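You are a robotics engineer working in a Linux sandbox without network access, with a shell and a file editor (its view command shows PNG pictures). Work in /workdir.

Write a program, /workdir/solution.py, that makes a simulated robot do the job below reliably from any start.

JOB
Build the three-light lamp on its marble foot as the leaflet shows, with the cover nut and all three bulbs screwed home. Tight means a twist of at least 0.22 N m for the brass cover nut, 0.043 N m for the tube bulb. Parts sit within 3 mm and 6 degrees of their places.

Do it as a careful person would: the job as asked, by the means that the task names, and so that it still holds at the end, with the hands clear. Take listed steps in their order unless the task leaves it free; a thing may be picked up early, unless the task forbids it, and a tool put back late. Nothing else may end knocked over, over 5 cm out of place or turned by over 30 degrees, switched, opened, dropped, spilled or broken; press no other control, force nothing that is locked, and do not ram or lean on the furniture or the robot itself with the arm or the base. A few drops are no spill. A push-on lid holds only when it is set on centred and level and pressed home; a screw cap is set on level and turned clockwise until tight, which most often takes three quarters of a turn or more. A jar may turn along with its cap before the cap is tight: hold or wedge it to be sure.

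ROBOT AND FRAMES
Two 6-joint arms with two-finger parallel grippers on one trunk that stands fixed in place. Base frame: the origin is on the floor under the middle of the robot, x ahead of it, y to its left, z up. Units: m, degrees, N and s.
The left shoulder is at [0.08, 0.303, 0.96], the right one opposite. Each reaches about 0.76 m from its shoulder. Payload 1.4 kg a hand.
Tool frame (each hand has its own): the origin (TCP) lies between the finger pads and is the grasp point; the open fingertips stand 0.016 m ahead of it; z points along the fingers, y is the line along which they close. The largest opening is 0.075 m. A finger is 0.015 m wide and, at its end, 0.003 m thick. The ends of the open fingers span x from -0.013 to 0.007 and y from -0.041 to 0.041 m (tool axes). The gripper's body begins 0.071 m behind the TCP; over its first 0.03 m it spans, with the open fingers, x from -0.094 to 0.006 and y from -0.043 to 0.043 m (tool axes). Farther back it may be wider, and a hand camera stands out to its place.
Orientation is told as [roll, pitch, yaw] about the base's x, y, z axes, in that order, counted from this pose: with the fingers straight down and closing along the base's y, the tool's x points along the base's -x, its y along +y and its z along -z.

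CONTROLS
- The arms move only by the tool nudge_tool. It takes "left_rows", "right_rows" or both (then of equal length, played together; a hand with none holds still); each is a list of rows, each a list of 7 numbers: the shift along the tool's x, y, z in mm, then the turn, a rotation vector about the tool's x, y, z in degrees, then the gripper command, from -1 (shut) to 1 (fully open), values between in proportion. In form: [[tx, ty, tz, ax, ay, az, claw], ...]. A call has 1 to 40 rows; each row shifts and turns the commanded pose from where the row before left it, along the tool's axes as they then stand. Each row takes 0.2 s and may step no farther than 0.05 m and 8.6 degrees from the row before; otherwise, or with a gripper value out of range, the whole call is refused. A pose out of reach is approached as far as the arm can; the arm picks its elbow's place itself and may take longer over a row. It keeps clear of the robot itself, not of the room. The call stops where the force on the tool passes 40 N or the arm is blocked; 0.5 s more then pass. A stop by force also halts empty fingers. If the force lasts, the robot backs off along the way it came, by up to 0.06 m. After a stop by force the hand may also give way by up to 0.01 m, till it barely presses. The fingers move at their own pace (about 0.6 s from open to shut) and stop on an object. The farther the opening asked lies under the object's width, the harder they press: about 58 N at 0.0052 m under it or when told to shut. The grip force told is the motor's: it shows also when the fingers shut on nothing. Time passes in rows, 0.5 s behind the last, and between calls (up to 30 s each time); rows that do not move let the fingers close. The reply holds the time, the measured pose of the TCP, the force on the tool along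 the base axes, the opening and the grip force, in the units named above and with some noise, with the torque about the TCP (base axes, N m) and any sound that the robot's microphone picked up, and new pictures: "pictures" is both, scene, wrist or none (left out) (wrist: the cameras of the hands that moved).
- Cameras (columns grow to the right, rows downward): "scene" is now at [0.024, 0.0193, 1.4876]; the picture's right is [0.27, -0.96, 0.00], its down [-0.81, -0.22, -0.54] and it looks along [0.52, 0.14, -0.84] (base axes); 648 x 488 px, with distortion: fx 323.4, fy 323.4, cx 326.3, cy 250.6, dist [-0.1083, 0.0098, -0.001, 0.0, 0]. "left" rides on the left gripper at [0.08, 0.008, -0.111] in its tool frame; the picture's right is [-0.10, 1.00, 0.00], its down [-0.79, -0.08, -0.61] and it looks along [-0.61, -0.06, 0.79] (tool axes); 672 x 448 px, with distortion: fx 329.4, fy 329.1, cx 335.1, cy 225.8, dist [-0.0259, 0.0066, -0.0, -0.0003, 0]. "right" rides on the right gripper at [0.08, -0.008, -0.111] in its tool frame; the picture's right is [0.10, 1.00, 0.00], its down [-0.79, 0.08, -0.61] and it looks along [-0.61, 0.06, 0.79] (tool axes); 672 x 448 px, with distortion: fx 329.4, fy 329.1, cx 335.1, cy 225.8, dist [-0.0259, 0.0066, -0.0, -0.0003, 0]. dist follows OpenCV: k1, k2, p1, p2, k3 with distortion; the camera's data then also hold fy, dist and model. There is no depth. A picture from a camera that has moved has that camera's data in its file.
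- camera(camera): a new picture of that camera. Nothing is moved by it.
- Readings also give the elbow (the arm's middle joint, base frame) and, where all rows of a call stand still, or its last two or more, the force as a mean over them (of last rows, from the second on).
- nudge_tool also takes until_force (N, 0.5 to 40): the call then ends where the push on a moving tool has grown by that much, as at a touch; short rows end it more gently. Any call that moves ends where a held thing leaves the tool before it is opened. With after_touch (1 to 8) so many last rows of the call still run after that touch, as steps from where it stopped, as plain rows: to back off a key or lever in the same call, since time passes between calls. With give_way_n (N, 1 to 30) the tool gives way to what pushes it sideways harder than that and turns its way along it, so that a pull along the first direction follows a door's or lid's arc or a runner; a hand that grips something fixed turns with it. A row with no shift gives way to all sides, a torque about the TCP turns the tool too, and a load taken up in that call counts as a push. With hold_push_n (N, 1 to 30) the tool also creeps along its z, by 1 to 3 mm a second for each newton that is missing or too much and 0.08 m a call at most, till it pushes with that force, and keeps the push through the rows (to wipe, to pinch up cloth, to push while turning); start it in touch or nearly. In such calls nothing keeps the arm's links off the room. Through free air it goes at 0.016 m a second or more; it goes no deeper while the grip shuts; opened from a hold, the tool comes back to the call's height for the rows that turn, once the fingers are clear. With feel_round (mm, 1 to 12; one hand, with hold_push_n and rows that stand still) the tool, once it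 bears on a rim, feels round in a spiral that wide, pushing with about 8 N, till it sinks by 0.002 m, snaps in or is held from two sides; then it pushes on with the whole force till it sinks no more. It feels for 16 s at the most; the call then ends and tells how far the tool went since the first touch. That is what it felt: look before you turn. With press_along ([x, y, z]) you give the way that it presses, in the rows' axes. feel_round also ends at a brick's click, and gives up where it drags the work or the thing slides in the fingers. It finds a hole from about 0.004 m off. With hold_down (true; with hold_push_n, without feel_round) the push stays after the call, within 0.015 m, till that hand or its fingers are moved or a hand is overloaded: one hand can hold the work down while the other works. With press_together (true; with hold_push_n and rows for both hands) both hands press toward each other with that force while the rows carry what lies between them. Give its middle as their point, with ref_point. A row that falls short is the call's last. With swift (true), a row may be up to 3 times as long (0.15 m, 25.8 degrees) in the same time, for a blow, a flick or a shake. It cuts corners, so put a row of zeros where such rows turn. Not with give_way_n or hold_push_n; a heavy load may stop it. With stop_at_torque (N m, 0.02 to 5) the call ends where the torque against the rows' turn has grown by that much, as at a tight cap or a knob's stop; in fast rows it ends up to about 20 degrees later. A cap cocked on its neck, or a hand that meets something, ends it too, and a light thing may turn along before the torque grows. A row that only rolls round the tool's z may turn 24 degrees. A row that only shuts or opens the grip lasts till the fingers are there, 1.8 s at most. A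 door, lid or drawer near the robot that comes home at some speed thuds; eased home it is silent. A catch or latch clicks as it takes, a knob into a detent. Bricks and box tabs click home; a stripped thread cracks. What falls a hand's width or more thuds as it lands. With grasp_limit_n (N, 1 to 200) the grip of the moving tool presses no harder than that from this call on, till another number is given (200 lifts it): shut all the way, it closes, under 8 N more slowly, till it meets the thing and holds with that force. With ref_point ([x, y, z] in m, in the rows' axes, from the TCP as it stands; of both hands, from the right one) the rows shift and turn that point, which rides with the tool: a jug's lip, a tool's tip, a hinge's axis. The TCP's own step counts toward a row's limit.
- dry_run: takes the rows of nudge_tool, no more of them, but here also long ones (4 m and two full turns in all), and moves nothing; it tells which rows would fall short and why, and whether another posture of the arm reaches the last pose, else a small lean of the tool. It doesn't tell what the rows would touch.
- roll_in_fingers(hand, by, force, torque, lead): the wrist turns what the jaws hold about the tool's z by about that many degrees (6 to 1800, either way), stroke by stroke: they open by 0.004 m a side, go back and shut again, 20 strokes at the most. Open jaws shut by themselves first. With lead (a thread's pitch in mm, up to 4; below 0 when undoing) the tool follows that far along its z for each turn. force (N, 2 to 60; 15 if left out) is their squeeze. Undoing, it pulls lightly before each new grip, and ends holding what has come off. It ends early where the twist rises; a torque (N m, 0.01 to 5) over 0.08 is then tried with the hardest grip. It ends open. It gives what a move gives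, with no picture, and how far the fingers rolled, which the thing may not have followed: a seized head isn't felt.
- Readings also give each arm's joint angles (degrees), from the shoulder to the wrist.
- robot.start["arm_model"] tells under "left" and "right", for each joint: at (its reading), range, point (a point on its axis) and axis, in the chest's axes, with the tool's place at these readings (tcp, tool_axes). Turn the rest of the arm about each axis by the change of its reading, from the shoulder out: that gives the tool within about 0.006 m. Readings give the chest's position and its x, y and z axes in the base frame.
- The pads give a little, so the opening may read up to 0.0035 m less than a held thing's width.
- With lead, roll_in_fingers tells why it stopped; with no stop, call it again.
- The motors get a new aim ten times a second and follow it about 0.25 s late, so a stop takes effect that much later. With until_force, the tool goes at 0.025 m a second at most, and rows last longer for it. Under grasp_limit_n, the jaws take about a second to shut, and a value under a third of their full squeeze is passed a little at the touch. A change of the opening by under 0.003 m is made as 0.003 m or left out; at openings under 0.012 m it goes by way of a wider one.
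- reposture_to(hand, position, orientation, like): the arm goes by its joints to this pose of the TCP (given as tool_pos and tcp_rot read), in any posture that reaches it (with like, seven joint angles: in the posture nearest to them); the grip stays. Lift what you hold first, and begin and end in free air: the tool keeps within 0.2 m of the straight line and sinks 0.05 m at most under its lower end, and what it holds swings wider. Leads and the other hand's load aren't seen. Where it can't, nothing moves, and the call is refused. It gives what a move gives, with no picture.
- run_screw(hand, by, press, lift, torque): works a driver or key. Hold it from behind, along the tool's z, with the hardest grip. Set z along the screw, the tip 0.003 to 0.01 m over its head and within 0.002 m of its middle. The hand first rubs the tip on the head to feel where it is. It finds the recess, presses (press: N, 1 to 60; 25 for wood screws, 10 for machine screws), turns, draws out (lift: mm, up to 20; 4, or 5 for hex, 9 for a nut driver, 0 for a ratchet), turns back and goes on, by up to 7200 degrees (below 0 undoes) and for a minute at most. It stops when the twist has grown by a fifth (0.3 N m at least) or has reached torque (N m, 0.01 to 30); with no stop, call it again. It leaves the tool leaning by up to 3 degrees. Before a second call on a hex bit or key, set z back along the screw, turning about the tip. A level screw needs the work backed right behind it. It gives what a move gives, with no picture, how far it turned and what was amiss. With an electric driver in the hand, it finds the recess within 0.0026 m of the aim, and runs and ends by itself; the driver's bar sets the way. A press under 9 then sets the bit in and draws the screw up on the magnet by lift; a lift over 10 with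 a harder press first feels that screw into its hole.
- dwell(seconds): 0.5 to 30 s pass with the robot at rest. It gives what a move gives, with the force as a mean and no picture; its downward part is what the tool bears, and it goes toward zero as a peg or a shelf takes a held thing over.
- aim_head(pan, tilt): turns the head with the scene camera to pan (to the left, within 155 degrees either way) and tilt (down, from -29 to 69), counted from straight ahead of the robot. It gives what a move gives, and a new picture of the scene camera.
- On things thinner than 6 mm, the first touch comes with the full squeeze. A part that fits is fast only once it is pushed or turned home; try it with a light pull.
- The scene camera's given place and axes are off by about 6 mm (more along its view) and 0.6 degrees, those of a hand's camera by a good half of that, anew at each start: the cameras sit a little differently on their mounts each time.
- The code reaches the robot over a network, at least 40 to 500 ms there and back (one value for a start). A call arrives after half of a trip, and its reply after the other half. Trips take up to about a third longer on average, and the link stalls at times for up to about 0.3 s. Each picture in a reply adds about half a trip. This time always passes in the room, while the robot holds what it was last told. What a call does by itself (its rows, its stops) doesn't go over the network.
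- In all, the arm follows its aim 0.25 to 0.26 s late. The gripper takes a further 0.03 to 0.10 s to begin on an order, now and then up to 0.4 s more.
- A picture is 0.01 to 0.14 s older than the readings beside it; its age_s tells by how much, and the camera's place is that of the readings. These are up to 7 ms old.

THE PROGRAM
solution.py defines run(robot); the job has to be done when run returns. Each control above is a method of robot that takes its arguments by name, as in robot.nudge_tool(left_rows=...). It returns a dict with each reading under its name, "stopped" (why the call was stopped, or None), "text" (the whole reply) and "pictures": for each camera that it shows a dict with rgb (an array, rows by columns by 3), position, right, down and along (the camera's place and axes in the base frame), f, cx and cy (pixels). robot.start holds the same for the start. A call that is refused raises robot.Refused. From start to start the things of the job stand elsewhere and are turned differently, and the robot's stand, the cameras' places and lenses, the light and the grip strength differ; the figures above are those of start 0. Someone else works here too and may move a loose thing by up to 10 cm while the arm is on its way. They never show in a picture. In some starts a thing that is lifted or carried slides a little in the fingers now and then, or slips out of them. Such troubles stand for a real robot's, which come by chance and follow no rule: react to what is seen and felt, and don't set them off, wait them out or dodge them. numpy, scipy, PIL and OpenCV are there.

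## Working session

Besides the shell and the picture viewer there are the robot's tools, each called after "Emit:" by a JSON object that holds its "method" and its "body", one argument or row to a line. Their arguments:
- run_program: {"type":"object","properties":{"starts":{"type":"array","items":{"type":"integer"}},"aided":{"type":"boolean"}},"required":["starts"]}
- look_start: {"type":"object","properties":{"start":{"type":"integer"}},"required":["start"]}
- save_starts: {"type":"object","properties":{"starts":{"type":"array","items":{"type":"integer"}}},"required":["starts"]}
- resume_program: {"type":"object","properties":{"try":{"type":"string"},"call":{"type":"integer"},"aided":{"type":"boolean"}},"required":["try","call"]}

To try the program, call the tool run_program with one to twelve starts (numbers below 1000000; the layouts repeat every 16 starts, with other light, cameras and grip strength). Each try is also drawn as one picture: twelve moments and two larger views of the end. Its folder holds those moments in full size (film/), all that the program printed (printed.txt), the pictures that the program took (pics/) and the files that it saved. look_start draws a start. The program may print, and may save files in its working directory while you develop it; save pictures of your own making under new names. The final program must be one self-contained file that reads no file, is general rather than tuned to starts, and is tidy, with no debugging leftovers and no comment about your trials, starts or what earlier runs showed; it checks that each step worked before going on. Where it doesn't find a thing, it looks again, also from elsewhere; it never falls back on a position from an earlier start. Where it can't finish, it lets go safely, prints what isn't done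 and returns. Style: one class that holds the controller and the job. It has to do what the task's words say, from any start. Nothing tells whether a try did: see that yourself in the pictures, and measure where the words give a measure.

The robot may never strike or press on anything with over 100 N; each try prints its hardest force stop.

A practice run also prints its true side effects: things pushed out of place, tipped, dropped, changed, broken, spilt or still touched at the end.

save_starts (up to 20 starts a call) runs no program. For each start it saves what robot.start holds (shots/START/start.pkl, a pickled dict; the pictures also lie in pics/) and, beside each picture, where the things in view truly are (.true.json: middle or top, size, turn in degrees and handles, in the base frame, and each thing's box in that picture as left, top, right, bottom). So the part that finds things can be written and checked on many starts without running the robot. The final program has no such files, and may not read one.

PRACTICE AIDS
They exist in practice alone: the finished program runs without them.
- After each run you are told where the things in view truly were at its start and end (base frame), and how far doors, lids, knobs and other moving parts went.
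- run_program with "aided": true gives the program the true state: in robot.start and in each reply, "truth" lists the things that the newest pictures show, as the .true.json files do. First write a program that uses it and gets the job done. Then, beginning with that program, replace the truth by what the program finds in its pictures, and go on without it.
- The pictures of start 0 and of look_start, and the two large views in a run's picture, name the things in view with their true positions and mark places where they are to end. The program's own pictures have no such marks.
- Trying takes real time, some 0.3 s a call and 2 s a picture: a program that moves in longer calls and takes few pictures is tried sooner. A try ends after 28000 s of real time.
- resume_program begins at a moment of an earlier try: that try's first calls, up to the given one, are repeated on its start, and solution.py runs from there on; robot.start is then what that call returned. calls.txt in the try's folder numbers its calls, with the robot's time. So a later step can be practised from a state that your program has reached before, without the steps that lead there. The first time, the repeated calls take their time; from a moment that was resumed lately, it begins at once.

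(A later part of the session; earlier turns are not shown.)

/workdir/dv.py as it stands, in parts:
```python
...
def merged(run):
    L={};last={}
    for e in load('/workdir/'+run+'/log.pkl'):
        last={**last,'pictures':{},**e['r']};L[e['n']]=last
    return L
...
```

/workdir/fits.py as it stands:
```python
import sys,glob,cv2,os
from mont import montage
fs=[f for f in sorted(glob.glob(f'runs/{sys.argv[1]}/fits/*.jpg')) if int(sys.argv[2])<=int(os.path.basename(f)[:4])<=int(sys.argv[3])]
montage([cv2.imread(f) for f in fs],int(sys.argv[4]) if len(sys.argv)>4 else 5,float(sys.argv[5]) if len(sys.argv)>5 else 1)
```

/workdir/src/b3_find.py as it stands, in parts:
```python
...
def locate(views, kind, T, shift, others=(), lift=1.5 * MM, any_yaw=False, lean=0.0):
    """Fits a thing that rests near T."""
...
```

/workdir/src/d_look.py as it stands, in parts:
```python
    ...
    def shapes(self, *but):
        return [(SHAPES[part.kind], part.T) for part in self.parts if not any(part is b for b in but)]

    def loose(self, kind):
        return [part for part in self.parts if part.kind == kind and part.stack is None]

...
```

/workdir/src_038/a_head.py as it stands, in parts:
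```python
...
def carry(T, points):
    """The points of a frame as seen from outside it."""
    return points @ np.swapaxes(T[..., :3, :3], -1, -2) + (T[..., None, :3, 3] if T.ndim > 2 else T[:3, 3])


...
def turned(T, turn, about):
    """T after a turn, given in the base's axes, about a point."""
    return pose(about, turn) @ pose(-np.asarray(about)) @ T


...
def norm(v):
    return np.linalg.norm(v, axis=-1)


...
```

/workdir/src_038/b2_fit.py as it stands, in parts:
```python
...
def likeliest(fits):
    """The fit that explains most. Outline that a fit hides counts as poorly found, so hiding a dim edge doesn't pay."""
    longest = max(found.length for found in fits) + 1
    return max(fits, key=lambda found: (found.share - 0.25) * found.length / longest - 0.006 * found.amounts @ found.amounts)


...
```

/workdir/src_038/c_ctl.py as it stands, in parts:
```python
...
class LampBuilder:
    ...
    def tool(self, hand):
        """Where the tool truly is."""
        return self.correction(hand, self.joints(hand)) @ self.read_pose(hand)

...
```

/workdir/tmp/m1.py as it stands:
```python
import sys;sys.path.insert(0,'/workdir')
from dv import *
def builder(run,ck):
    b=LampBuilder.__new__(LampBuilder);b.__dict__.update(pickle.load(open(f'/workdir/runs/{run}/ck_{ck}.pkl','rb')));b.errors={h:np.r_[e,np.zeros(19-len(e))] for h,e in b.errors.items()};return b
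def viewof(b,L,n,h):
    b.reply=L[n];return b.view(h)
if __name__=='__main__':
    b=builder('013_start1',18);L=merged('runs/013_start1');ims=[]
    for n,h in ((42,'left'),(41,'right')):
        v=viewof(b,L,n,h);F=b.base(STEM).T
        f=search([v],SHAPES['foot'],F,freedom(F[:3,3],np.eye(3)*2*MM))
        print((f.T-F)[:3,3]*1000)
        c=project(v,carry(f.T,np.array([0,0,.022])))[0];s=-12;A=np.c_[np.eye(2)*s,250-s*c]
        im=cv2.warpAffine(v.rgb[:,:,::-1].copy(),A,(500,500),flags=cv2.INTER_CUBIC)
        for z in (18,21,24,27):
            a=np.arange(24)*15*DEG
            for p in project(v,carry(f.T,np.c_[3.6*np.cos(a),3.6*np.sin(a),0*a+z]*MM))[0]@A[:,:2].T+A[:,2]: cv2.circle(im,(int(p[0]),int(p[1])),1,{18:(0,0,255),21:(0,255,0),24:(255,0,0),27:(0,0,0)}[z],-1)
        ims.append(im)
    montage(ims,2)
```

Emit:
{"method": "run_program", "body": {
  "starts": [106,107,108,109,110,111,96,98,102,105]
}}

```text
start 106: the program ran to its end; ended at 1654 s after 659 calls; force stops 0; side effects: none; picture: runs/039_start106/film.png
truly, at the start (base frame, m): marble lamp foot middle [0.465, 0.057, 0.799], turned 98.0 degrees; turned red column middle [0.376, -0.255, 0.769], turned -42.0 degrees; brass arm hub middle [0.333, -0.053, 0.751], turned -123.0 degrees; black lamp arm middle [0.301, -0.229, 0.78], turned 80.0 degrees; brass drip cup middle [0.35, 0.255, 0.745], turned 132.0 degrees; cream candle sleeve middle [0.303, 0.614, 0.765], turned 86.0 degrees; indigo candle shade middle [0.322, 0.483, 0.775], turned -116.0 degrees; black lamp arm middle [0.466, -0.097, 0.78], turned 114.0 degrees; brass drip cup middle [0.379, 0.372, 0.745], turned 7.0 degrees; cream candle sleeve middle [0.328, 0.117, 0.765], turned -79.0 degrees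; indigo candle shade middle [0.487, 0.524, 0.775], turned -166.0 degrees; black lamp arm middle [0.468, -0.247, 0.78], turned -86.0 degrees; brass drip cup middle [0.495, 0.254, 0.745], turned 165.0 degrees; cream candle sleeve middle [0.426, 0.172, 0.765], turned -107.0 degrees; indigo candle shade middle [0.484, 0.39, 0.775], turned -93.0 degrees; brass cover nut middle [0.248, -0.114, 0.761], turned 95.0 degrees
truly, at the end (base frame, m): marble lamp foot middle [0.342, 0.021, 0.799], turned 123.0 degrees; turned red column middle [0.342, 0.022, 0.793], turned -22.0 degrees; brass arm hub middle [0.342, 0.021, 0.833], turned -10.0 degrees; black lamp arm middle [0.297, 0.061, 0.87], turned 138.0 degrees; brass drip cup middle [0.432, 0.051, 0.861], turned 61.0 degrees; indigo candle shade middle [0.433, 0.05, 0.928], turned -158.0 degrees; black lamp arm middle [0.399, 0.04, 0.87], turned 18.0 degrees; brass drip cup middle [0.322, -0.071, 0.861], turned -94.0 degrees; cream candle sleeve middle [0.322, -0.071, 0.884], turned -8.0 degrees; indigo candle shade middle [0.322, -0.07, 0.928], turned 142.0 degrees; black lamp arm middle [0.33, -0.037, 0.87], turned -103.0 degrees; indigo candle shade middle [0.272, 0.085, 0.928], turned -136.0 degrees; brass cover nut middle [0.342, 0.021, 0.866], turned 78.0 degrees; tube bulb middle [0.322, -0.071, 0.925], turned -19.0 degrees; tube bulb middle [0.432, 0.051, 0.925], turned -112.0 degrees; tube bulb middle [0.271, 0.084, 0.925], turned -22.0 degrees
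Setback: the foot isn't where it was.
The lamp is built.

start 107: the program ran to its end; ended at 1254 s after 508 calls; force stops 0; side effects: none; picture: runs/039_start107/film.png
truly, at the start (base frame, m): marble lamp foot middle [0.48, -0.02, 0.799], turned -90.0 degrees; turned red column middle [0.556, -0.18, 0.769], turned 3.0 degrees; brass arm hub middle [0.32, -0.276, 0.751], turned 28.0 degrees; black lamp arm middle [0.34, -0.411, 0.78], turned -88.0 degrees; brass drip cup middle [0.447, 0.104, 0.745], turned 74.0 degrees; cream candle sleeve middle [0.362, -0.057, 0.765], turned -102.0 degrees; indigo candle shade middle [0.355, 0.411, 0.775], turned 171.0 degrees; black lamp arm middle [0.46, -0.367, 0.78], turned 9.0 degrees; brass drip cup middle [0.526, 0.125, 0.745], turned 5.0 degrees; cream candle sleeve middle [0.409, 0.208, 0.765], turned 44.0 degrees; indigo candle shade middle [0.502, 0.413, 0.775], turned 138.0 degrees; black lamp arm middle [0.539, -0.12, 0.78], turned 3.0 degrees; brass drip cup middle [0.348, 0.037, 0.745], turned -10.0 degrees; cream candle sleeve middle [0.324, 0.249, 0.765], turned -3.0 degrees; indigo candle shade middle [0.532, 0.249, 0.775], turned -98.0 degrees; brass cover nut middle [0.452, -0.232, 0.761], turned 38.0 degrees
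truly, at the end (base frame, m): marble lamp foot middle [0.367, 0.002, 0.799], turned 11.0 degrees; turned red column middle [0.367, 0.003, 0.793], turned -9.0 degrees; brass arm hub middle [0.367, 0.003, 0.833], turned -50.0 degrees; black lamp arm middle [0.423, -0.018, 0.87], turned -20.0 degrees; brass drip cup middle [0.35, 0.096, 0.861], turned 74.0 degrees; cream candle sleeve middle [0.456, -0.029, 0.884], turned 118.0 degrees; indigo candle shade middle [0.355, 0.411, 0.775], turned 171.0 degrees; black lamp arm middle [0.356, 0.061, 0.87], turned 101.0 degrees; brass drip cup middle [0.296, -0.06, 0.861], turned 39.0 degrees; cream candle sleeve middle [0.296, -0.06, 0.884], turned -44.0 degrees; indigo candle shade middle [0.502, 0.413, 0.775], turned 138.0 degrees; black lamp arm middle [0.322, -0.036, 0.87], turned -138.0 degrees; brass drip cup middle [0.456, -0.029, 0.861], turned 120.0 degrees; cream candle sleeve middle [0.35, 0.095, 0.884], turned -64.0 degrees; indigo candle shade middle [0.532, 0.249, 0.775], turned -98.0 degrees; brass cover nut middle [0.367, 0.002, 0.866], turned 126.0 degrees
Setback: the bulb wasn't between the fingers.
Setback: the bulb wasn't between the fingers.
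Setback: the bulb wasn't between the fingers.
Not done: 2 x bulb, 3 x shade

start 108: the program ran to its end; ended at 1689 s after 692 calls; force stops 0; side effects: none; picture: runs/039_start108/film.png
truly, at the start (base frame, m): marble lamp foot middle [0.483, 0.049, 0.799], turned 2.0 degrees; turned red column middle [0.424, -0.417, 0.769], turned 128.0 degrees; brass arm hub middle [0.442, -0.109, 0.751], turned -4.0 degrees; black lamp arm middle [0.409, -0.325, 0.78], turned -32.0 degrees; brass drip cup middle [0.337, -0.013, 0.745], turned -57.0 degrees; cream candle sleeve middle [0.366, 0.172, 0.765], turned -53.0 degrees; indigo candle shade middle [0.343, 0.534, 0.775], turned -54.0 degrees; black lamp arm middle [0.573, -0.138, 0.78], turned 88.0 degrees; brass drip cup middle [0.454, 0.178, 0.745], turned -105.0 degrees; cream candle sleeve middle [0.389, 0.273, 0.765], turned -58.0 degrees; indigo candle shade middle [0.493, 0.525, 0.775], turned 178.0 degrees; black lamp arm middle [0.506, -0.22, 0.78], turned -75.0 degrees; brass drip cup middle [0.557, 0.24, 0.745], turned -80.0 degrees; cream candle sleeve middle [0.302, 0.29, 0.765], turned -167.0 degrees; indigo candle shade middle [0.509, 0.369, 0.775], turned 15.0 degrees; brass cover nut middle [0.37, -0.155, 0.761], turned -90.0 degrees
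truly, at the end (base frame, m): marble lamp foot middle [0.366, -0.009, 0.799], turned -30.0 degrees; turned red column middle [0.366, -0.009, 0.793], turned 130.0 degrees; brass arm hub middle [0.366, -0.009, 0.833], turned -29.0 degrees; black lamp arm middle [0.426, -0.008, 0.87], turned 1.0 degrees; brass drip cup middle [0.461, -0.007, 0.861], turned 86.0 degrees; indigo candle shade middle [0.317, 0.071, 0.928], turned -93.0 degrees; black lamp arm middle [0.335, 0.042, 0.87], turned 121.0 degrees; cream candle sleeve middle [0.321, -0.092, 0.884], turned -115.0 degrees; indigo candle shade middle [0.32, -0.092, 0.928], turned 119.0 degrees; black lamp arm middle [0.337, -0.062, 0.87], turned -119.0 degrees; brass drip cup middle [0.321, -0.093, 0.861], turned -168.0 degrees; cream candle sleeve middle [0.461, -0.008, 0.884], turned 94.0 degrees; indigo candle shade middle [0.461, -0.008, 0.928], turned -23.0 degrees; brass cover nut middle [0.366, -0.009, 0.866], turned -106.0 degrees; tube bulb middle [0.317, 0.072, 0.925], turned -90.0 degrees; tube bulb middle [0.321, -0.092, 0.925], turned -139.0 degrees
Setback: the foot isn't where it was.
Setback: the foot isn't where it was.
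Setback: the arm slipped out of the fingers.
The lamp is built.

start 109: the program ran to its end; ended at 1874 s after 662 calls; force stops 0; side effects: none; picture: runs/039_start109/film.png
truly, at the start (base frame, m): marble lamp foot middle [0.431, 0.076, 0.799], turned 173.0 degrees; turned red column middle [0.438, -0.426, 0.769], turned 50.0 degrees; brass arm hub middle [0.411, -0.166, 0.751], turned -105.0 degrees; black lamp arm middle [0.405, -0.247, 0.78], turned 176.0 degrees; brass drip cup middle [0.354, -0.077, 0.745], turned 51.0 degrees; cream candle sleeve middle [0.353, 0.32, 0.765], turned -108.0 degrees; indigo candle shade middle [0.363, 0.544, 0.775], turned 79.0 degrees; black lamp arm middle [0.551, -0.16, 0.78], turned -48.0 degrees; brass drip cup middle [0.403, 0.226, 0.745], turned 3.0 degrees; cream candle sleeve middle [0.343, 0.445, 0.765], turned -31.0 degrees; indigo candle shade middle [0.519, 0.487, 0.775], turned -115.0 degrees; black lamp arm middle [0.449, -0.328, 0.78], turned -49.0 degrees; brass drip cup middle [0.555, 0.209, 0.745], turned -115.0 degrees; cream candle sleeve middle [0.473, 0.225, 0.765], turned 72.0 degrees; indigo candle shade middle [0.538, 0.329, 0.775], turned -100.0 degrees; brass cover nut middle [0.452, -0.059, 0.761], turned -94.0 degrees
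truly, at the end (base frame, m): marble lamp foot middle [0.361, 0.04, 0.799], turned -78.0 degrees; turned red column middle [0.361, 0.04, 0.793], turned 100.0 degrees; brass arm hub middle [0.361, 0.04, 0.833], turned -39.0 degrees; black lamp arm middle [0.341, 0.096, 0.87], turned 109.0 degrees; brass drip cup middle [0.302, -0.034, 0.861], turned -38.0 degrees; indigo candle shade middle [0.456, 0.024, 0.928], turned 59.0 degrees; black lamp arm middle [0.42, 0.03, 0.87], turned -9.0 degrees; cream candle sleeve middle [0.455, 0.025, 0.884], turned -91.0 degrees; indigo candle shade middle [0.301, -0.035, 0.928], turned 174.0 degrees; black lamp arm middle [0.323, -0.007, 0.87], turned -129.0 degrees; brass drip cup middle [0.454, 0.025, 0.861], turned -153.0 degrees; indigo candle shade middle [0.33, 0.128, 0.928], turned -131.0 degrees; brass cover nut middle [0.361, 0.04, 0.866], turned -110.0 degrees; tube bulb middle [0.301, -0.034, 0.925], turned -140.0 degrees; tube bulb middle [0.329, 0.129, 0.925], turned -85.0 degrees; tube bulb middle [0.454, 0.025, 0.925], turned -98.0 degrees
Setback: the foot isn't where it was.
The lamp is built.

start 110: the program ran to its end; ended at 1746 s after 654 calls; force stops 0; side effects: none; picture: runs/039_start110/film.png
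truly, at the start (base frame, m): marble lamp foot middle [0.47, 0.046, 0.799], turned -93.0 degrees; turned red column middle [0.404, -0.171, 0.769], turned -93.0 degrees; brass arm hub middle [0.442, -0.083, 0.751], turned -153.0 degrees; black lamp arm middle [0.323, -0.167, 0.78], turned -91.0 degrees; brass drip cup middle [0.321, 0.266, 0.745], turned -176.0 degrees; cream candle sleeve middle [0.367, 0.349, 0.765], turned -110.0 degrees; indigo candle shade middle [0.295, 0.486, 0.775], turned -22.0 degrees; black lamp arm middle [0.265, -0.246, 0.78], turned -105.0 degrees; brass drip cup middle [0.333, 0.131, 0.745], turned -171.0 degrees; cream candle sleeve middle [0.253, 0.289, 0.765], turned -177.0 degrees; indigo candle shade middle [0.451, 0.504, 0.775], turned -107.0 degrees; black lamp arm middle [0.289, 0.029, 0.78], turned 87.0 degrees; brass drip cup middle [0.465, 0.173, 0.745], turned 160.0 degrees; cream candle sleeve middle [0.266, 0.371, 0.765], turned 142.0 degrees; indigo candle shade middle [0.469, 0.372, 0.775], turned 176.0 degrees; brass cover nut middle [0.39, -0.357, 0.761], turned -81.0 degrees
truly, at the end (base frame, m): marble lamp foot middle [0.344, 0.008, 0.799], turned -85.0 degrees; turned red column middle [0.343, 0.008, 0.793], turned -84.0 degrees; brass arm hub middle [0.343, 0.008, 0.833], turned -142.0 degrees; black lamp arm middle [0.403, 0.017, 0.87], turned 9.0 degrees; brass drip cup middle [0.437, 0.022, 0.861], turned -168.0 degrees; cream candle sleeve middle [0.31, -0.081, 0.884], turned 172.0 degrees; indigo candle shade middle [0.438, 0.023, 0.928], turned -51.0 degrees; black lamp arm middle [0.322, -0.048, 0.87], turned -111.0 degrees; brass drip cup middle [0.31, -0.081, 0.861], turned -112.0 degrees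; cream candle sleeve middle [0.437, 0.022, 0.884], turned -138.0 degrees; indigo candle shade middle [0.287, 0.082, 0.928], turned -148.0 degrees; black lamp arm middle [0.307, 0.055, 0.87], turned 127.0 degrees; indigo candle shade middle [0.309, -0.081, 0.928], turned 112.0 degrees; brass cover nut middle [0.344, 0.008, 0.866], turned -89.0 degrees; tube bulb middle [0.437, 0.022, 0.925], turned -125.0 degrees; tube bulb middle [0.309, -0.081, 0.925], turned -66.0 degrees
The lamp is built.

start 111: the program ran to its end; ended at 1629 s after 655 calls; force stops 0; side effects: none; picture: runs/039_start111/film.png
truly, at the start (base frame, m): marble lamp foot middle [0.472, 0.03, 0.799], turned 90.0 degrees; turned red column middle [0.58, -0.043, 0.769], turned 92.0 degrees; brass arm hub middle [0.305, -0.107, 0.751], turned 84.0 degrees; black lamp arm middle [0.47, -0.399, 0.78], turned 9.0 degrees; brass drip cup middle [0.333, -0.01, 0.745], turned 177.0 degrees; cream candle sleeve middle [0.327, 0.284, 0.765], turned 31.0 degrees; indigo candle shade middle [0.342, 0.506, 0.775], turned -88.0 degrees; black lamp arm middle [0.497, -0.137, 0.78], turned 175.0 degrees; brass drip cup middle [0.461, 0.215, 0.745], turned -87.0 degrees; cream candle sleeve middle [0.317, 0.378, 0.765], turned 155.0 degrees; indigo candle shade middle [0.477, 0.54, 0.775], turned -56.0 degrees; black lamp arm middle [0.489, -0.233, 0.78], turned -98.0 degrees; brass drip cup middle [0.548, 0.236, 0.745], turned -52.0 degrees; cream candle sleeve middle [0.449, 0.142, 0.765], turned 68.0 degrees; indigo candle shade middle [0.464, 0.351, 0.775], turned 96.0 degrees; brass cover nut middle [0.351, 0.151, 0.761], turned 107.0 degrees
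truly, at the end (base frame, m): marble lamp foot middle [0.366, -0.01, 0.799], turned 89.0 degrees; turned red column middle [0.366, -0.01, 0.793], turned 91.0 degrees; brass arm hub middle [0.366, -0.01, 0.833], turned 91.0 degrees; black lamp arm middle [0.335, -0.062, 0.87], turned -122.0 degrees; brass drip cup middle [0.461, -0.012, 0.861], turned -157.0 degrees; cream candle sleeve middle [0.461, -0.013, 0.884], turned -60.0 degrees; indigo candle shade middle [0.461, -0.013, 0.928], turned -129.0 degrees; black lamp arm middle [0.337, 0.042, 0.87], turned 118.0 degrees; brass drip cup middle [0.317, -0.092, 0.861], turned 121.0 degrees; indigo candle shade middle [0.318, -0.092, 0.928], turned -124.0 degrees; black lamp arm middle [0.426, -0.011, 0.87], turned -2.0 degrees; cream candle sleeve middle [0.317, -0.092, 0.884], turned 6.0 degrees; indigo candle shade middle [0.32, 0.071, 0.928], turned 55.0 degrees; brass cover nut middle [0.366, -0.01, 0.866], turned 95.0 degrees; tube bulb middle [0.317, -0.092, 0.925], turned -85.0 degrees; tube bulb middle [0.461, -0.012, 0.925], turned -22.0 degrees
Setback: the shade slipped out of the fingers.
The lamp is built.

start 96: the program ran to its end; ended at 1595 s after 655 calls; force stops 0; side effects: none; picture: runs/039_start96/film.png
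truly, at the start (base frame, m): marble lamp foot middle [0.459, 0.216, 0.799], turned 2.0 degrees; turned red column middle [0.319, -0.221, 0.769], turned 145.0 degrees; brass arm hub middle [0.356, 0.088, 0.751], turned 32.0 degrees; black lamp arm middle [0.411, -0.098, 0.78], turned -129.0 degrees; brass drip cup middle [0.338, 0.5, 0.745], turned -7.0 degrees; cream candle sleeve middle [0.291, 0.326, 0.765], turned -117.0 degrees; indigo candle shade middle [0.32, 0.6, 0.775], turned -90.0 degrees; black lamp arm middle [0.506, 0.033, 0.78], turned -4.0 degrees; brass drip cup middle [0.379, 0.349, 0.745], turned 33.0 degrees; cream candle sleeve middle [0.317, 0.73, 0.765], turned -89.0 degrees; indigo candle shade middle [0.472, 0.597, 0.775], turned -110.0 degrees; black lamp arm middle [0.239, 0.117, 0.78], turned -114.0 degrees; brass drip cup middle [0.497, 0.362, 0.745], turned -64.0 degrees; cream candle sleeve middle [0.328, 0.245, 0.765], turned 114.0 degrees; indigo candle shade middle [0.476, 0.466, 0.775], turned -92.0 degrees; brass cover nut middle [0.304, -0.052, 0.761], turned 99.0 degrees
truly, at the end (base frame, m): marble lamp foot middle [0.345, -0.031, 0.799], turned 10.0 degrees; turned red column middle [0.345, -0.031, 0.793], turned 156.0 degrees; brass arm hub middle [0.345, -0.032, 0.833], turned 98.0 degrees; black lamp arm middle [0.308, 0.015, 0.87], turned 128.0 degrees; brass drip cup middle [0.439, -0.017, 0.861], turned -57.0 degrees; cream candle sleeve middle [0.439, -0.017, 0.884], turned -108.0 degrees; indigo candle shade middle [0.439, -0.017, 0.928], turned -151.0 degrees; black lamp arm middle [0.404, -0.022, 0.87], turned 9.0 degrees; cream candle sleeve middle [0.31, -0.12, 0.884], turned 158.0 degrees; indigo candle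 shade middle [0.31, -0.121, 0.928], turned -162.0 degrees; black lamp arm middle [0.322, -0.087, 0.87], turned -112.0 degrees; brass drip cup middle [0.31, -0.119, 0.861], turned -130.0 degrees; indigo candle shade middle [0.287, 0.043, 0.928], turned -153.0 degrees; brass cover nut middle [0.345, -0.031, 0.866], turned -69.0 degrees; tube bulb middle [0.287, 0.043, 0.925], turned -61.0 degrees; tube bulb middle [0.309, -0.12, 0.925], turned -91.0 degrees
The lamp is built.

start 98: the program ran to its end; ended at 1715 s after 704 calls; force stops 0; side effects: none; picture: runs/039_start98/film.png
truly, at the start (base frame, m): marble lamp foot middle [0.48, 0.18, 0.799], turned -90.0 degrees; turned red column middle [0.403, 0.033, 0.769], turned 48.0 degrees; brass arm hub middle [0.319, 0.047, 0.751], turned 5.0 degrees; black lamp arm middle [0.427, -0.183, 0.78], turned 45.0 degrees; brass drip cup middle [0.354, 0.13, 0.745], turned 54.0 degrees; cream candle sleeve middle [0.362, 0.4, 0.765], turned 45.0 degrees; indigo candle shade middle [0.36, 0.648, 0.775], turned 109.0 degrees; black lamp arm middle [0.304, -0.108, 0.78], turned -80.0 degrees; brass drip cup middle [0.437, 0.335, 0.745], turned 19.0 degrees; cream candle sleeve middle [0.348, 0.33, 0.765], turned -10.0 degrees; indigo candle shade middle [0.521, 0.606, 0.775], turned 148.0 degrees; black lamp arm middle [0.513, -0.138, 0.78], turned 86.0 degrees; brass drip cup middle [0.526, 0.302, 0.745], turned -121.0 degrees; cream candle sleeve middle [0.314, 0.266, 0.765], turned 154.0 degrees; indigo candle shade middle [0.542, 0.417, 0.775], turned -94.0 degrees; brass cover nut middle [0.375, -0.072, 0.761], turned 2.0 degrees
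truly, at the end (base frame, m): marble lamp foot middle [0.365, 0.009, 0.799], turned -76.0 degrees; turned red column middle [0.365, 0.01, 0.793], turned 5.0 degrees; brass arm hub middle [0.365, 0.009, 0.833], turned 109.0 degrees; black lamp arm middle [0.319, 0.048, 0.87], turned 141.0 degrees; brass drip cup middle [0.343, -0.083, 0.861], turned 120.0 degrees; cream candle sleeve middle [0.456, 0.036, 0.884], turned 11.0 degrees; indigo candle shade middle [0.292, 0.071, 0.928], turned 65.0 degrees; black lamp arm middle [0.422, 0.027, 0.87], turned 16.0 degrees; indigo candle shade middle [0.344, -0.082, 0.928], turned 105.0 degrees; black lamp arm middle [0.351, -0.049, 0.87], turned -103.0 degrees; brass drip cup middle [0.456, 0.036, 0.861], turned -165.0 degrees; cream candle sleeve middle [0.344, -0.083, 0.884], turned 50.0 degrees; indigo candle shade middle [0.456, 0.036, 0.928], turned -148.0 degrees; brass cover nut middle [0.365, 0.009, 0.866], turned -164.0 degrees; tube bulb middle [0.343, -0.083, 0.925], turned -94.0 degrees; tube bulb middle [0.291, 0.07, 0.925], turned -50.0 degrees
Setback: the foot isn't where it was.
The lamp is built.

start 102: the program ran to its end; ended at 1955 s after 684 calls; force stops 0; side effects: none; picture: runs/039_start102/film.png
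truly, at the start (base frame, m): marble lamp foot middle [0.504, 0.19, 0.799], turned 74.0 degrees; turned red column middle [0.462, -0.143, 0.769], turned -97.0 degrees; brass arm hub middle [0.489, -0.005, 0.751], turned 86.0 degrees; black lamp arm middle [0.378, 0.046, 0.78], turned -157.0 degrees; brass drip cup middle [0.351, 0.515, 0.745], turned 156.0 degrees; cream candle sleeve middle [0.331, 0.397, 0.765], turned 177.0 degrees; indigo candle shade middle [0.391, 0.626, 0.775], turned 80.0 degrees; black lamp arm middle [0.324, -0.251, 0.78], turned 92.0 degrees; brass drip cup middle [0.434, 0.341, 0.745], turned -14.0 degrees; cream candle sleeve middle [0.345, 0.132, 0.765], turned 9.0 degrees; indigo candle shade middle [0.533, 0.65, 0.775], turned -48.0 degrees; black lamp arm middle [0.479, -0.22, 0.78], turned -157.0 degrees; brass drip cup middle [0.533, 0.348, 0.745], turned -103.0 degrees; cream candle sleeve middle [0.285, 0.262, 0.765], turned 126.0 degrees; indigo candle shade middle [0.528, 0.486, 0.775], turned -106.0 degrees; brass cover nut middle [0.336, -0.145, 0.761], turned -160.0 degrees
truly, at the end (base frame, m): marble lamp foot middle [0.363, -0.02, 0.799], turned 175.0 degrees; turned red column middle [0.363, -0.02, 0.793], turned 2.0 degrees; brass arm hub middle [0.363, -0.02, 0.833], turned 71.0 degrees; black lamp arm middle [0.351, 0.038, 0.87], turned 102.0 degrees; brass drip cup middle [0.453, -0.051, 0.861], turned 128.0 degrees; indigo candle shade middle [0.453, -0.049, 0.928], turned 52.0 degrees; black lamp arm middle [0.319, -0.06, 0.87], turned -137.0 degrees; brass drip cup middle [0.293, -0.084, 0.861], turned -111.0 degrees; cream candle sleeve middle [0.453, -0.05, 0.884], turned 81.0 degrees; indigo candle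 shade middle [0.294, -0.085, 0.928], turned -155.0 degrees; black lamp arm middle [0.42, -0.04, 0.87], turned -18.0 degrees; cream candle sleeve middle [0.293, -0.084, 0.884], turned -6.0 degrees; indigo candle shade middle [0.343, 0.071, 0.928], turned -144.0 degrees; brass cover nut middle [0.363, -0.02, 0.866], turned 124.0 degrees; tube bulb middle [0.293, -0.084, 0.925], turned -147.0 degrees; tube bulb middle [0.453, -0.051, 0.925], turned -74.0 degrees
Setback: the bulb isn't where it was.
Setback: the arm slipped out of the fingers.
Setback: the bulb slipped out of the fingers.
Setback: the shade slipped out of the fingers.
The lamp is built.

start 105: the program ran to its end; ended at 1701 s after 655 calls; force stops 0; side effects: none; picture: runs/039_start105/film.png
truly, at the start (base frame, m): marble lamp foot middle [0.497, 0.104, 0.799], turned -90.0 degrees; turned red column middle [0.328, 0.063, 0.769], turned 130.0 degrees; brass arm hub middle [0.32, -0.152, 0.751], turned -145.0 degrees; black lamp arm middle [0.282, -0.322, 0.78], turned -114.0 degrees; brass drip cup middle [0.4, 0.326, 0.745], turned 133.0 degrees; cream candle sleeve middle [0.324, 0.302, 0.765], turned -112.0 degrees; indigo candle shade middle [0.357, 0.557, 0.775], turned -4.0 degrees; black lamp arm middle [0.478, -0.124, 0.78], turned -73.0 degrees; brass drip cup middle [0.468, 0.235, 0.745], turned -59.0 degrees; cream candle sleeve middle [0.353, 0.427, 0.765], turned -158.0 degrees; indigo candle shade middle [0.525, 0.485, 0.775], turned -73.0 degrees; black lamp arm middle [0.558, -0.112, 0.78], turned 100.0 degrees; brass drip cup middle [0.555, 0.223, 0.745], turned -84.0 degrees; cream candle sleeve middle [0.374, 0.136, 0.765], turned 99.0 degrees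; indigo candle shade middle [0.534, 0.344, 0.775], turned -83.0 degrees; brass cover nut middle [0.332, -0.027, 0.761], turned -158.0 degrees
truly, at the end (base frame, m): marble lamp foot middle [0.364, -0.038, 0.799], turned -81.0 degrees; turned red column middle [0.364, -0.038, 0.793], turned 31.0 degrees; brass arm hub middle [0.364, -0.039, 0.833], turned -140.0 degrees; black lamp arm middle [0.423, -0.03, 0.87], turned 7.0 degrees; brass drip cup middle [0.458, -0.026, 0.861], turned 80.0 degrees; cream candle sleeve middle [0.328, -0.127, 0.884], turned 134.0 degrees; indigo candle shade middle [0.306, 0.035, 0.928], turned -46.0 degrees; black lamp arm middle [0.341, -0.094, 0.87], turned -113.0 degrees; brass drip cup middle [0.328, -0.127, 0.861], turned -121.0 degrees; indigo candle shade middle [0.329, -0.128, 0.928], turned -135.0 degrees; black lamp arm middle [0.326, 0.008, 0.87], turned 128.0 degrees; cream candle sleeve middle [0.458, -0.026, 0.884], turned 105.0 degrees; indigo candle shade middle [0.459, -0.026, 0.928], turned -145.0 degrees; brass cover nut middle [0.364, -0.038, 0.866], turned -167.0 degrees; tube bulb middle [0.458, -0.026, 0.925], turned -62.0 degrees; tube bulb middle [0.328, -0.127, 0.925], turned -83.0 degrees
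The lamp is built.
```

```bash
cd /workdir && cp -r src src_039 && grep -n "SETBACK\|=====" runs/039_start107/dev.txt | tail -12 && ./lg 039_start107 470 508 | cut -c1-170
```

```text
875:403 ===== bulb 2 clock 985.3 real 1542 cpu 97
896:421 ===== bulb 2 clock 1044.8 real 1616 cpu 106
898:421 ===== mount bulb 2 clock 1044.8 real 1616 cpu 106
934:433 ===== bulb 2 clock 1063.1 real 1659 cpu 107
1013:471 ===== bulb 0 clock 1153.3 real 1910 cpu 110
1033:484 ===== bulb 0 clock 1187.8 real 1954 cpu 117
1041:489 SETBACK the bulb wasn't between the fingers
1042:492 ===== bulb 0 clock 1207.7 real 1973 cpu 122
1050:497 SETBACK the bulb wasn't between the fingers
1051:500 ===== bulb 0 clock 1232.9 real 1998 cpu 129
1059:505 SETBACK the bulb wasn't between the fingers
1060:508 ===== end clock 1254.4 real 2019 cpu 132
471 ===== bulb 0 clock 1153.3 real 1910 cpu 110
471 leg bulb table right 9.62
472 rests bulb [-2.6  7.7  0.6]
474 rests bulb [ 1.   3.4 -0.2]
476 gripped bulb right -60.0 [-1.3 -0.1 -0.3] -1.7 16.4
482 set down [1.3 0.2 0.1] [ 0.2 -0.3  0. ] [0.3, 0.9, 0.5]
484 rests bulb [-6.5  4.5  0.8]
484 ===== bulb 0 clock 1187.8 real 1954 cpu 117
484 leg bulb air right 7.47
485 rests bulb [-0.3  2.5  0.4]
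487 rests bulb [ 0.4  0.4 -1.1]
489 gripped bulb right -75.0 [ 0.7 -0.7 -0.1] -13.0 45.6
489 SETBACK the bulb wasn't between the fingers
492 ===== bulb 0 clock 1207.7 real 1973 cpu 122
492 leg bulb air right 9.67
493 rests bulb [-0.4 -3.1  0.3]
495 rests bulb [ 0.9 -0.4 -1. ]
497 gripped bulb right -75.0 [-0.7 -1.2 -0.3] -13.0 45.0
497 SETBACK the bulb wasn't between the fingers
500 ===== bulb 0 clock 1232.9 real 1998 cpu 129
500 leg bulb air right 9.07
501 rests bulb [ 0.2 -0.9  2. ]
503 rests bulb [ 0.7 -1.4 -0.6]
505 gripped bulb right -90.0 [-0.6  1.2  1.1] -13.0 45.6
505 SETBACK the bulb wasn't between the fingers
508 ===== end clock 1254.4 real 2019 cpu 132
```

```bash
cd /workdir && ./lg 039_start107 471 500 all | grep fit | cut -c1-120; python fits.py runs/039_start107 471 505 6
```

```text
472   fit rest bulb r 0.5 216 [0.9 0.4 0.4 2.6]
474   fit rest bulb r 0.63 239 [ 1.2  0.3 -0.1  1.1]
477   fit held bulb r 0.48 236 [ 1.1 -0.2  0.8  0.3  0.8  0.4]
477   fit held bulb r 0.49 239 [ 0.3 -0.1  0.4  0.3  0.1  0.3]
478   fit held bulb r 0.54 239 [-0.3  0.2  0.2  0.  -0.5  0.2]
478   fit held bulb r 0.54 238 [-0.2  0.2  0.3  0.  -0.2  0.1]
484   fit rest bulb r 0.67 216 [-1.9  1.5  0.5  0.3]
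485   fit rest bulb r 0.63 293 [-0.1  0.8  0.3 -0. ]
487   fit rest bulb r 0.64 353 [ 0.2  0.1 -0.7  0. ]
493   fit rest bulb r 0.64 298 [-0.3 -1.   0.2 -0.2]
495   fit rest bulb r 0.62 354 [ 0.3 -0.1 -0.7 -0. ]Traceback (most recent call last):
  File "/workdir/fits.py", line 4, in <module>
    montage([cv2.imread(f) for f in fs],int(sys.argv[4]) if len(sys.argv)>4 else 5,float(sys.argv[5]) if len(sys.argv)>5 else 1)
    ~~~~~~~^^^^^^^^^^^^^^^^^^^^^^^^^^^^^^^^^^^^^^^^^^^^^^^^^^^^^^^^^^^^^^^^^^^^^^^^^^^^^^^^^^^^^^^^^^^^^^^^^^^^^^^^^^^^^^^^^^^^^
  File "/workdir/mont.py", line 5, in montage
    H=max(i.shape[0] for i in ims);W=max(i.shape[1] for i in ims)
ValueError: max() iterable argument is empty
```

View /workdir/tmp/a.png

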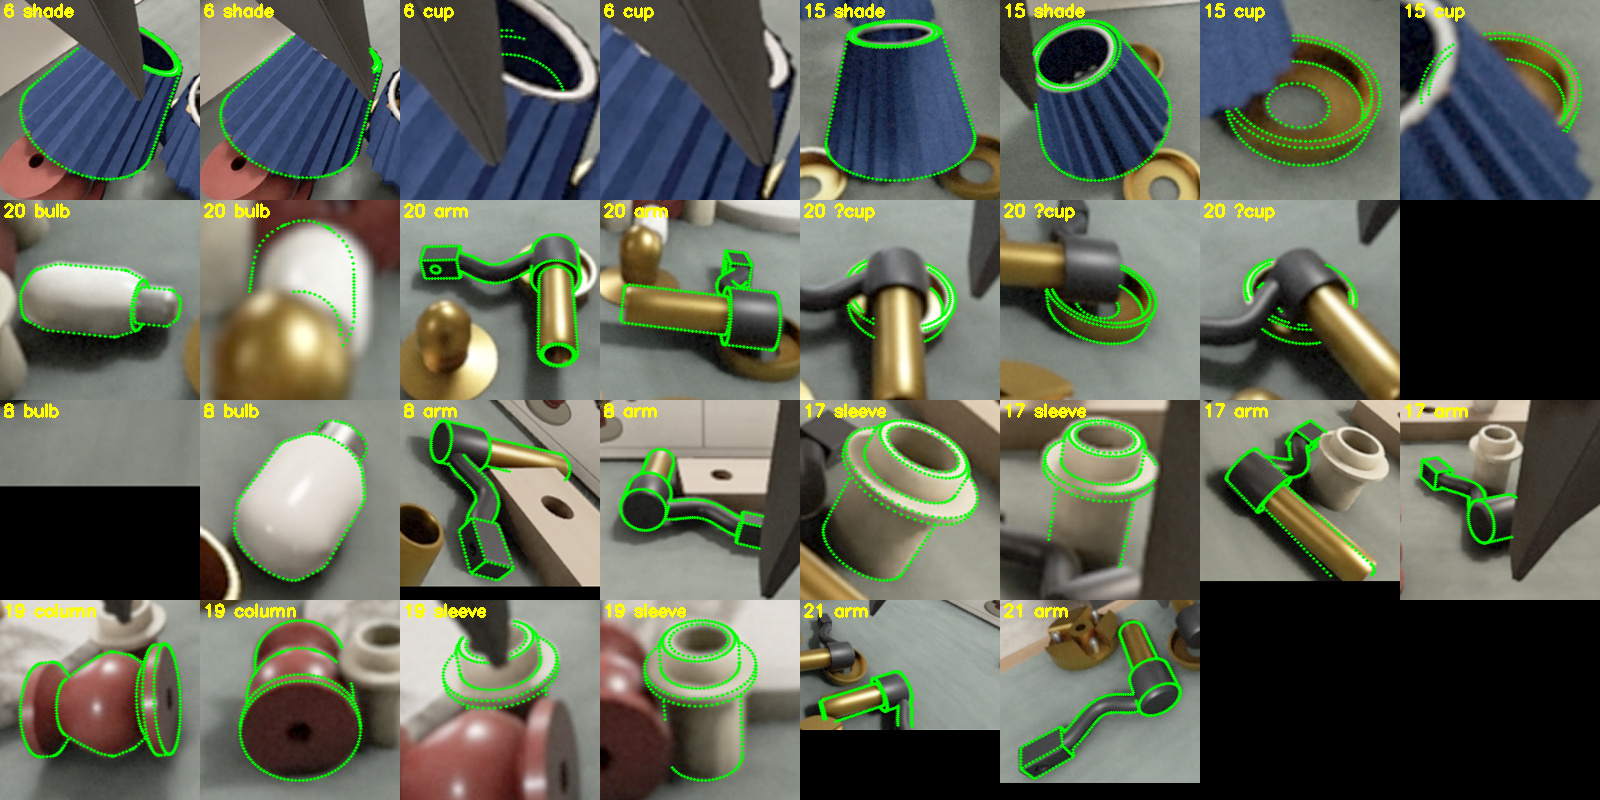

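```bash
cd /workdir && cat fits.py; python fits.py 039_start107 471 505 7 0.75; grep refit runs/039_start107/dev.txt | grep bulb
```

```text
import sys,glob,cv2,os
from mont import montage
fs=[f for f in sorted(glob.glob(f'runs/{sys.argv[1]}/fits/*.jpg')) if int(sys.argv[2])<=int(os.path.basename(f)[:4])<=int(sys.argv[3])]
montage([cv2.imread(f) for f in fs],int(sys.argv[4]) if len(sys.argv)>4 else 5,float(sys.argv[5]) if len(sys.argv)>5 else 1)
11 refit bulb 0.73 810 [-0.   0.2 -0.1]
11 refit bulb 0.76 552 [-7.6 -2.4 -2.9]
11 refit bulb 0.46 589 [ 0.1 -4.4 -1.8]
11 refit bulb 0.73 811 [ 0.  -0.1  0.2]
11 refit bulb 0.77 553 [-1.7 -0.5 -1.2]
11 refit bulb 0.42 584 [ 1.9 -4.4 -0. ]
```

View /workdir/tmp/a.png

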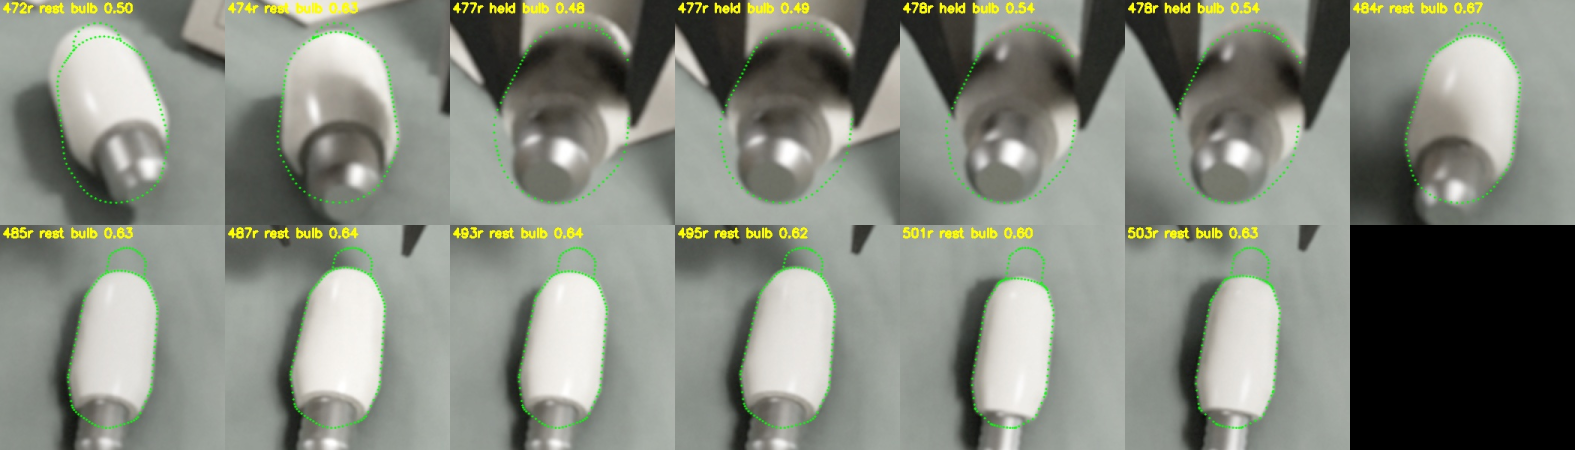

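```bash
cd /workdir && for s in 106 108 109 98 102 111; do echo "--- $s"; grep -B3 -A9 "SETBACK" runs/039_start$s/dev.txt | grep -v " view \|settle\|refit" | cut -c1-130; done
```

```text
--- 106
25 leg foot table left 0.01
26   fit rest foot l 0.03 872 [ 0.5 -0.   0.3]
26 rests foot [ 1.5 -0.1  0.5]
26 SETBACK the foot isn't where it was
29 ===== foot 3 clock 120.4 real 199 cpu 27
--- 108
24 leg foot table left 0.01
25   fit rest foot l 0.09 903 [1.8 2.3 0.3]
25 rests foot [5.3 6.8 0.4]
25 SETBACK the foot isn't where it was
28 ===== foot 3 clock 113.5 real 203 cpu 27
31 found [('foot', 0.7, 0)] {}
--
31 leg foot table left 0.8
32   fit rest foot l 0.02 841 [-0.8  0.8  0. ]
32 rests foot [-2.5  2.3  0. ]
32 SETBACK the foot isn't where it was
35 ===== foot 3 clock 141.7 real 234 cpu 30
38 found [('foot', 0.85, 0)] {}
--
124 rests arm [ 1.3  2.3 -0.6]
126 gripped arm right 52.0 [ 1.  -0.6 -0.5] -0.8 40.9
127   !! ['stopped in row 7 (right hand): the held thing left the tool; the commanded pose is now the measured one']
127 SETBACK the arm slipped out of the fingers
130 ===== arm 1 clock 356.9 real 529 cpu 51
--- 109
11 leg foot table left 0.01
13   fit rest foot l 0.04 840 [ 1.2  0.  -0.3]
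13 rests foot [ 3.7  0.1 -0.5]
13 SETBACK the foot isn't where it was
16 ===== foot 3 clock 97.8 real 188 cpu 31
19 found [('foot', 0.74, 0)] {}
--- 98
65 leg foot table left 0.01
66   fit rest foot l 0.13 836 [-0.8 -0.7 -0.3]
66 rests foot [-2.3 -2.2 -0.4]
66 SETBACK the foot isn't where it was
69 ===== foot 3 clock 216.7 real 325 cpu 35
--- 102
23 set down [ 1.8 -0.7  2.1] [-0.1 -0.4 -0. ] [-0.9, -0.4, 3.2]
25   fit rest bulb l 0.26 265 [ 1.1 -3.   0.3  1.7]
25 rests bulb [ 1.7 -4.2  0.5]
25 SETBACK the bulb isn't where it was
28 ===== foot 3 clock 125.6 real 210 cpu 35
--
129 rests arm [ 2.6 -1.9 -0.4]
131 gripped arm left 22.0 [ 0.3 -0.5 -1.7] -0.8 41.3
132   !! ['stopped in row 7 (left hand): the held thing left the tool; the commanded pose is now the measured one']
132 SETBACK the arm slipped out of the fingers
135 ===== arm 0 clock 417.1 real 600 cpu 54
138 found [('arm', 0.64, 0)] {}
--
548 rests bulb [-0.4  1.  -0.4]
550 gripped bulb right -90.0 [-0.7 -0.4  0.4] -1.1 15.9
551   !! ['stopped in row 7 (right hand): the held thing left the tool; the commanded pose is now the measured one']
551 SETBACK the bulb slipped out of the fingers
554 ===== bulb 1 clock 1573.5 real 2647 cpu 123
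557 found [('bulb', 0.74, 90)] {}
--
627 hold moved shade [ 0.1 -0.2  0.5] [-0.1  0.6  0.2]
627 ===== mount shade 2 clock 1777.9 real 3085 cpu 132
629   !! ['stopped in row 6 (left hand): the held thing left the tool; the commanded pose is now the measured one']
629 SETBACK the shade slipped out of the fingers
632 ===== shade 2 clock 1795.2 real 3102 cpu 132
--- 111
625 hold moved shade [-0.2 -0.3  0. ] [0.2 0.2 0.3]
625 ===== mount shade 2 clock 1548.8 real 2711 cpu 103
626   !! ['heard: thud', 'stopped in row 14 (left hand): the held thing left the tool; the commanded pose is now the measured one'
626 SETBACK the shade slipped out of the fingers
629 ===== shade 2 clock 1560.3 real 2722 cpu 103
632 found [('shade', 0.79, 0)] {}
```

```bash
cd /workdir && cat > tmp/k4.py <<'E'
"""single-view flip decision for lying bulbs"""
import sys,os;sys.path.insert(0,'/workdir');sys.path.insert(0,'/workdir/tmp')
from m1 import *
out=[]
for d in sorted(glob.glob('runs/039_*')+glob.glob('runs/035_*'))[int(sys.argv[1])::2]:
    L=None;ck=None;k=0;row=[]
    for l in open(d+'/dev.txt'):
        w=l.split()
        if '=====' in l: ck=int(w[0]);k=0
        if 'fit rest bulb' in l and k<2 and ck:
            k+=1;L=L or merged(d);b=builder(d[5:],ck);n=int(w[0]);h=list(L[n]['pictures'])[0];v=viewof(b,L,n,h)
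            p=min(b.loose('bulb'),key=lambda p:norm((p.T-b.tool(h))[:3,3]))
            if p.T[2,2]>.5 or p.hand: continue
            o=b.shapes(p);f=[locate([v],'bulb',turned(p.T,a*UP,carry(p.T,35*MM*UP)),3*MM,o) for a in (0,np.pi)]
            row.append(f"{f[0].share:.2f}/{f[1].share:.2f}{'F' if likeliest(f) is f[1] else ''}")
    print(d[5:],*row,flush=True)
E
(OMP_NUM_THREADS=1 python tmp/k4.py 0 > tmp/o0.txt 2>&1 & OMP_NUM_THREADS=1 python tmp/k4.py 1 > tmp/o1.txt 2>&1; wait); cat tmp/o0.txt tmp/o1.txt | cut -c1-230
```

```text
035_start33 0.92/0.58 0.96/0.58 0.85/0.52 0.91/0.54 0.86/0.52 0.90/0.52 0.88/0.61 0.88/0.60 0.86/0.53 0.92/0.52
035_start35 0.86/0.39 0.74/0.32 0.89/0.50 0.94/0.51 0.80/0.54 0.70/0.49 0.85/0.54 0.89/0.54 0.88/0.62 0.87/0.62 0.85/0.55 0.91/0.55
035_start37 0.86/0.56 0.96/0.50 0.88/0.57 0.82/0.64 0.90/0.52 0.92/0.51 0.79/0.54 0.75/0.47 0.92/0.47 0.87/0.40
035_start40 0.85/0.45 0.83/0.38 0.84/0.51 0.91/0.48 0.81/0.57 0.71/0.58 0.91/0.51 0.92/0.51
035_start54 0.88/0.53 0.89/0.49 0.89/0.52 0.91/0.50 0.83/0.51 0.82/0.50 0.86/0.55 0.93/0.57
039_start102 0.83/0.51 0.83/0.51 0.86/0.58 0.88/0.57 0.85/0.58 0.78/0.55 0.87/0.53 0.92/0.54 0.85/0.55 0.90/0.53
039_start106 0.87/0.46 0.90/0.48 0.93/0.62 0.89/0.63 0.88/0.42 0.81/0.34 0.80/0.62 0.68/0.43 0.86/0.60 0.86/0.62
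039_start108 0.87/0.54 0.90/0.54 0.85/0.52 0.92/0.52 0.91/0.56 0.88/0.61 0.82/0.55 0.89/0.57
039_start110 0.89/0.57 0.94/0.60 0.84/0.51 0.87/0.51 0.93/0.58 0.87/0.60 0.88/0.52 0.91/0.51
039_start96 0.90/0.46 0.87/0.38 0.95/0.60 0.93/0.62 0.89/0.53 0.94/0.52 0.83/0.47 0.85/0.50 0.89/0.44 0.91/0.43
035_start34 0.85/0.58 0.83/0.64
035_start36 0.90/0.51 0.88/0.48 0.84/0.57 0.97/0.54 0.87/0.57 0.90/0.56
035_start39 0.87/0.54 0.89/0.50 0.04/0.02 0.84/0.54 0.87/0.55 0.79/0.50 0.68/0.45 0.90/0.53 0.90/0.51
035_start46 0.86/0.67 0.94/0.60 0.85/0.55 0.89/0.51 0.83/0.52 0.90/0.49 0.93/0.58 0.89/0.61 0.89/0.57 0.89/0.52
035_start59 0.84/0.61 0.74/0.51 0.89/0.54 0.93/0.52 0.83/0.54 0.83/0.56 0.87/0.60 0.90/0.56 0.75/0.71 0.80/0.72 0.87/0.58 0.92/0.59
039_start105 0.73/0.49 0.72/0.44 0.89/0.44 0.86/0.37 0.82/0.55 0.84/0.57 0.73/0.59 0.72/0.56 0.88/0.51 0.88/0.52
039_start107 0.83/0.62 0.70/0.49 0.92/0.45 0.91/0.45 0.50/0.45F 0.44/0.56F 0.63/0.80F 0.64/0.80F 0.64/0.80F 0.62/0.82F 0.60/0.84F 0.63/0.83F
039_start109 0.87/0.57 0.90/0.55 0.83/0.61 0.79/0.60 0.83/0.50 0.95/0.52 0.86/0.60 0.80/0.57 0.92/0.58 0.95/0.56
039_start111 0.89/0.59 0.93/0.55 0.86/0.46 0.88/0.41 0.81/0.58 0.82/0.39 0.89/0.54 0.94/0.57
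039_start98 0.89/0.41 0.88/0.39 0.87/0.50 0.88/0.51 0.84/0.43 0.87/0.37 0.85/0.44 0.86/0.42 0.91/0.52 0.96/0.50
```

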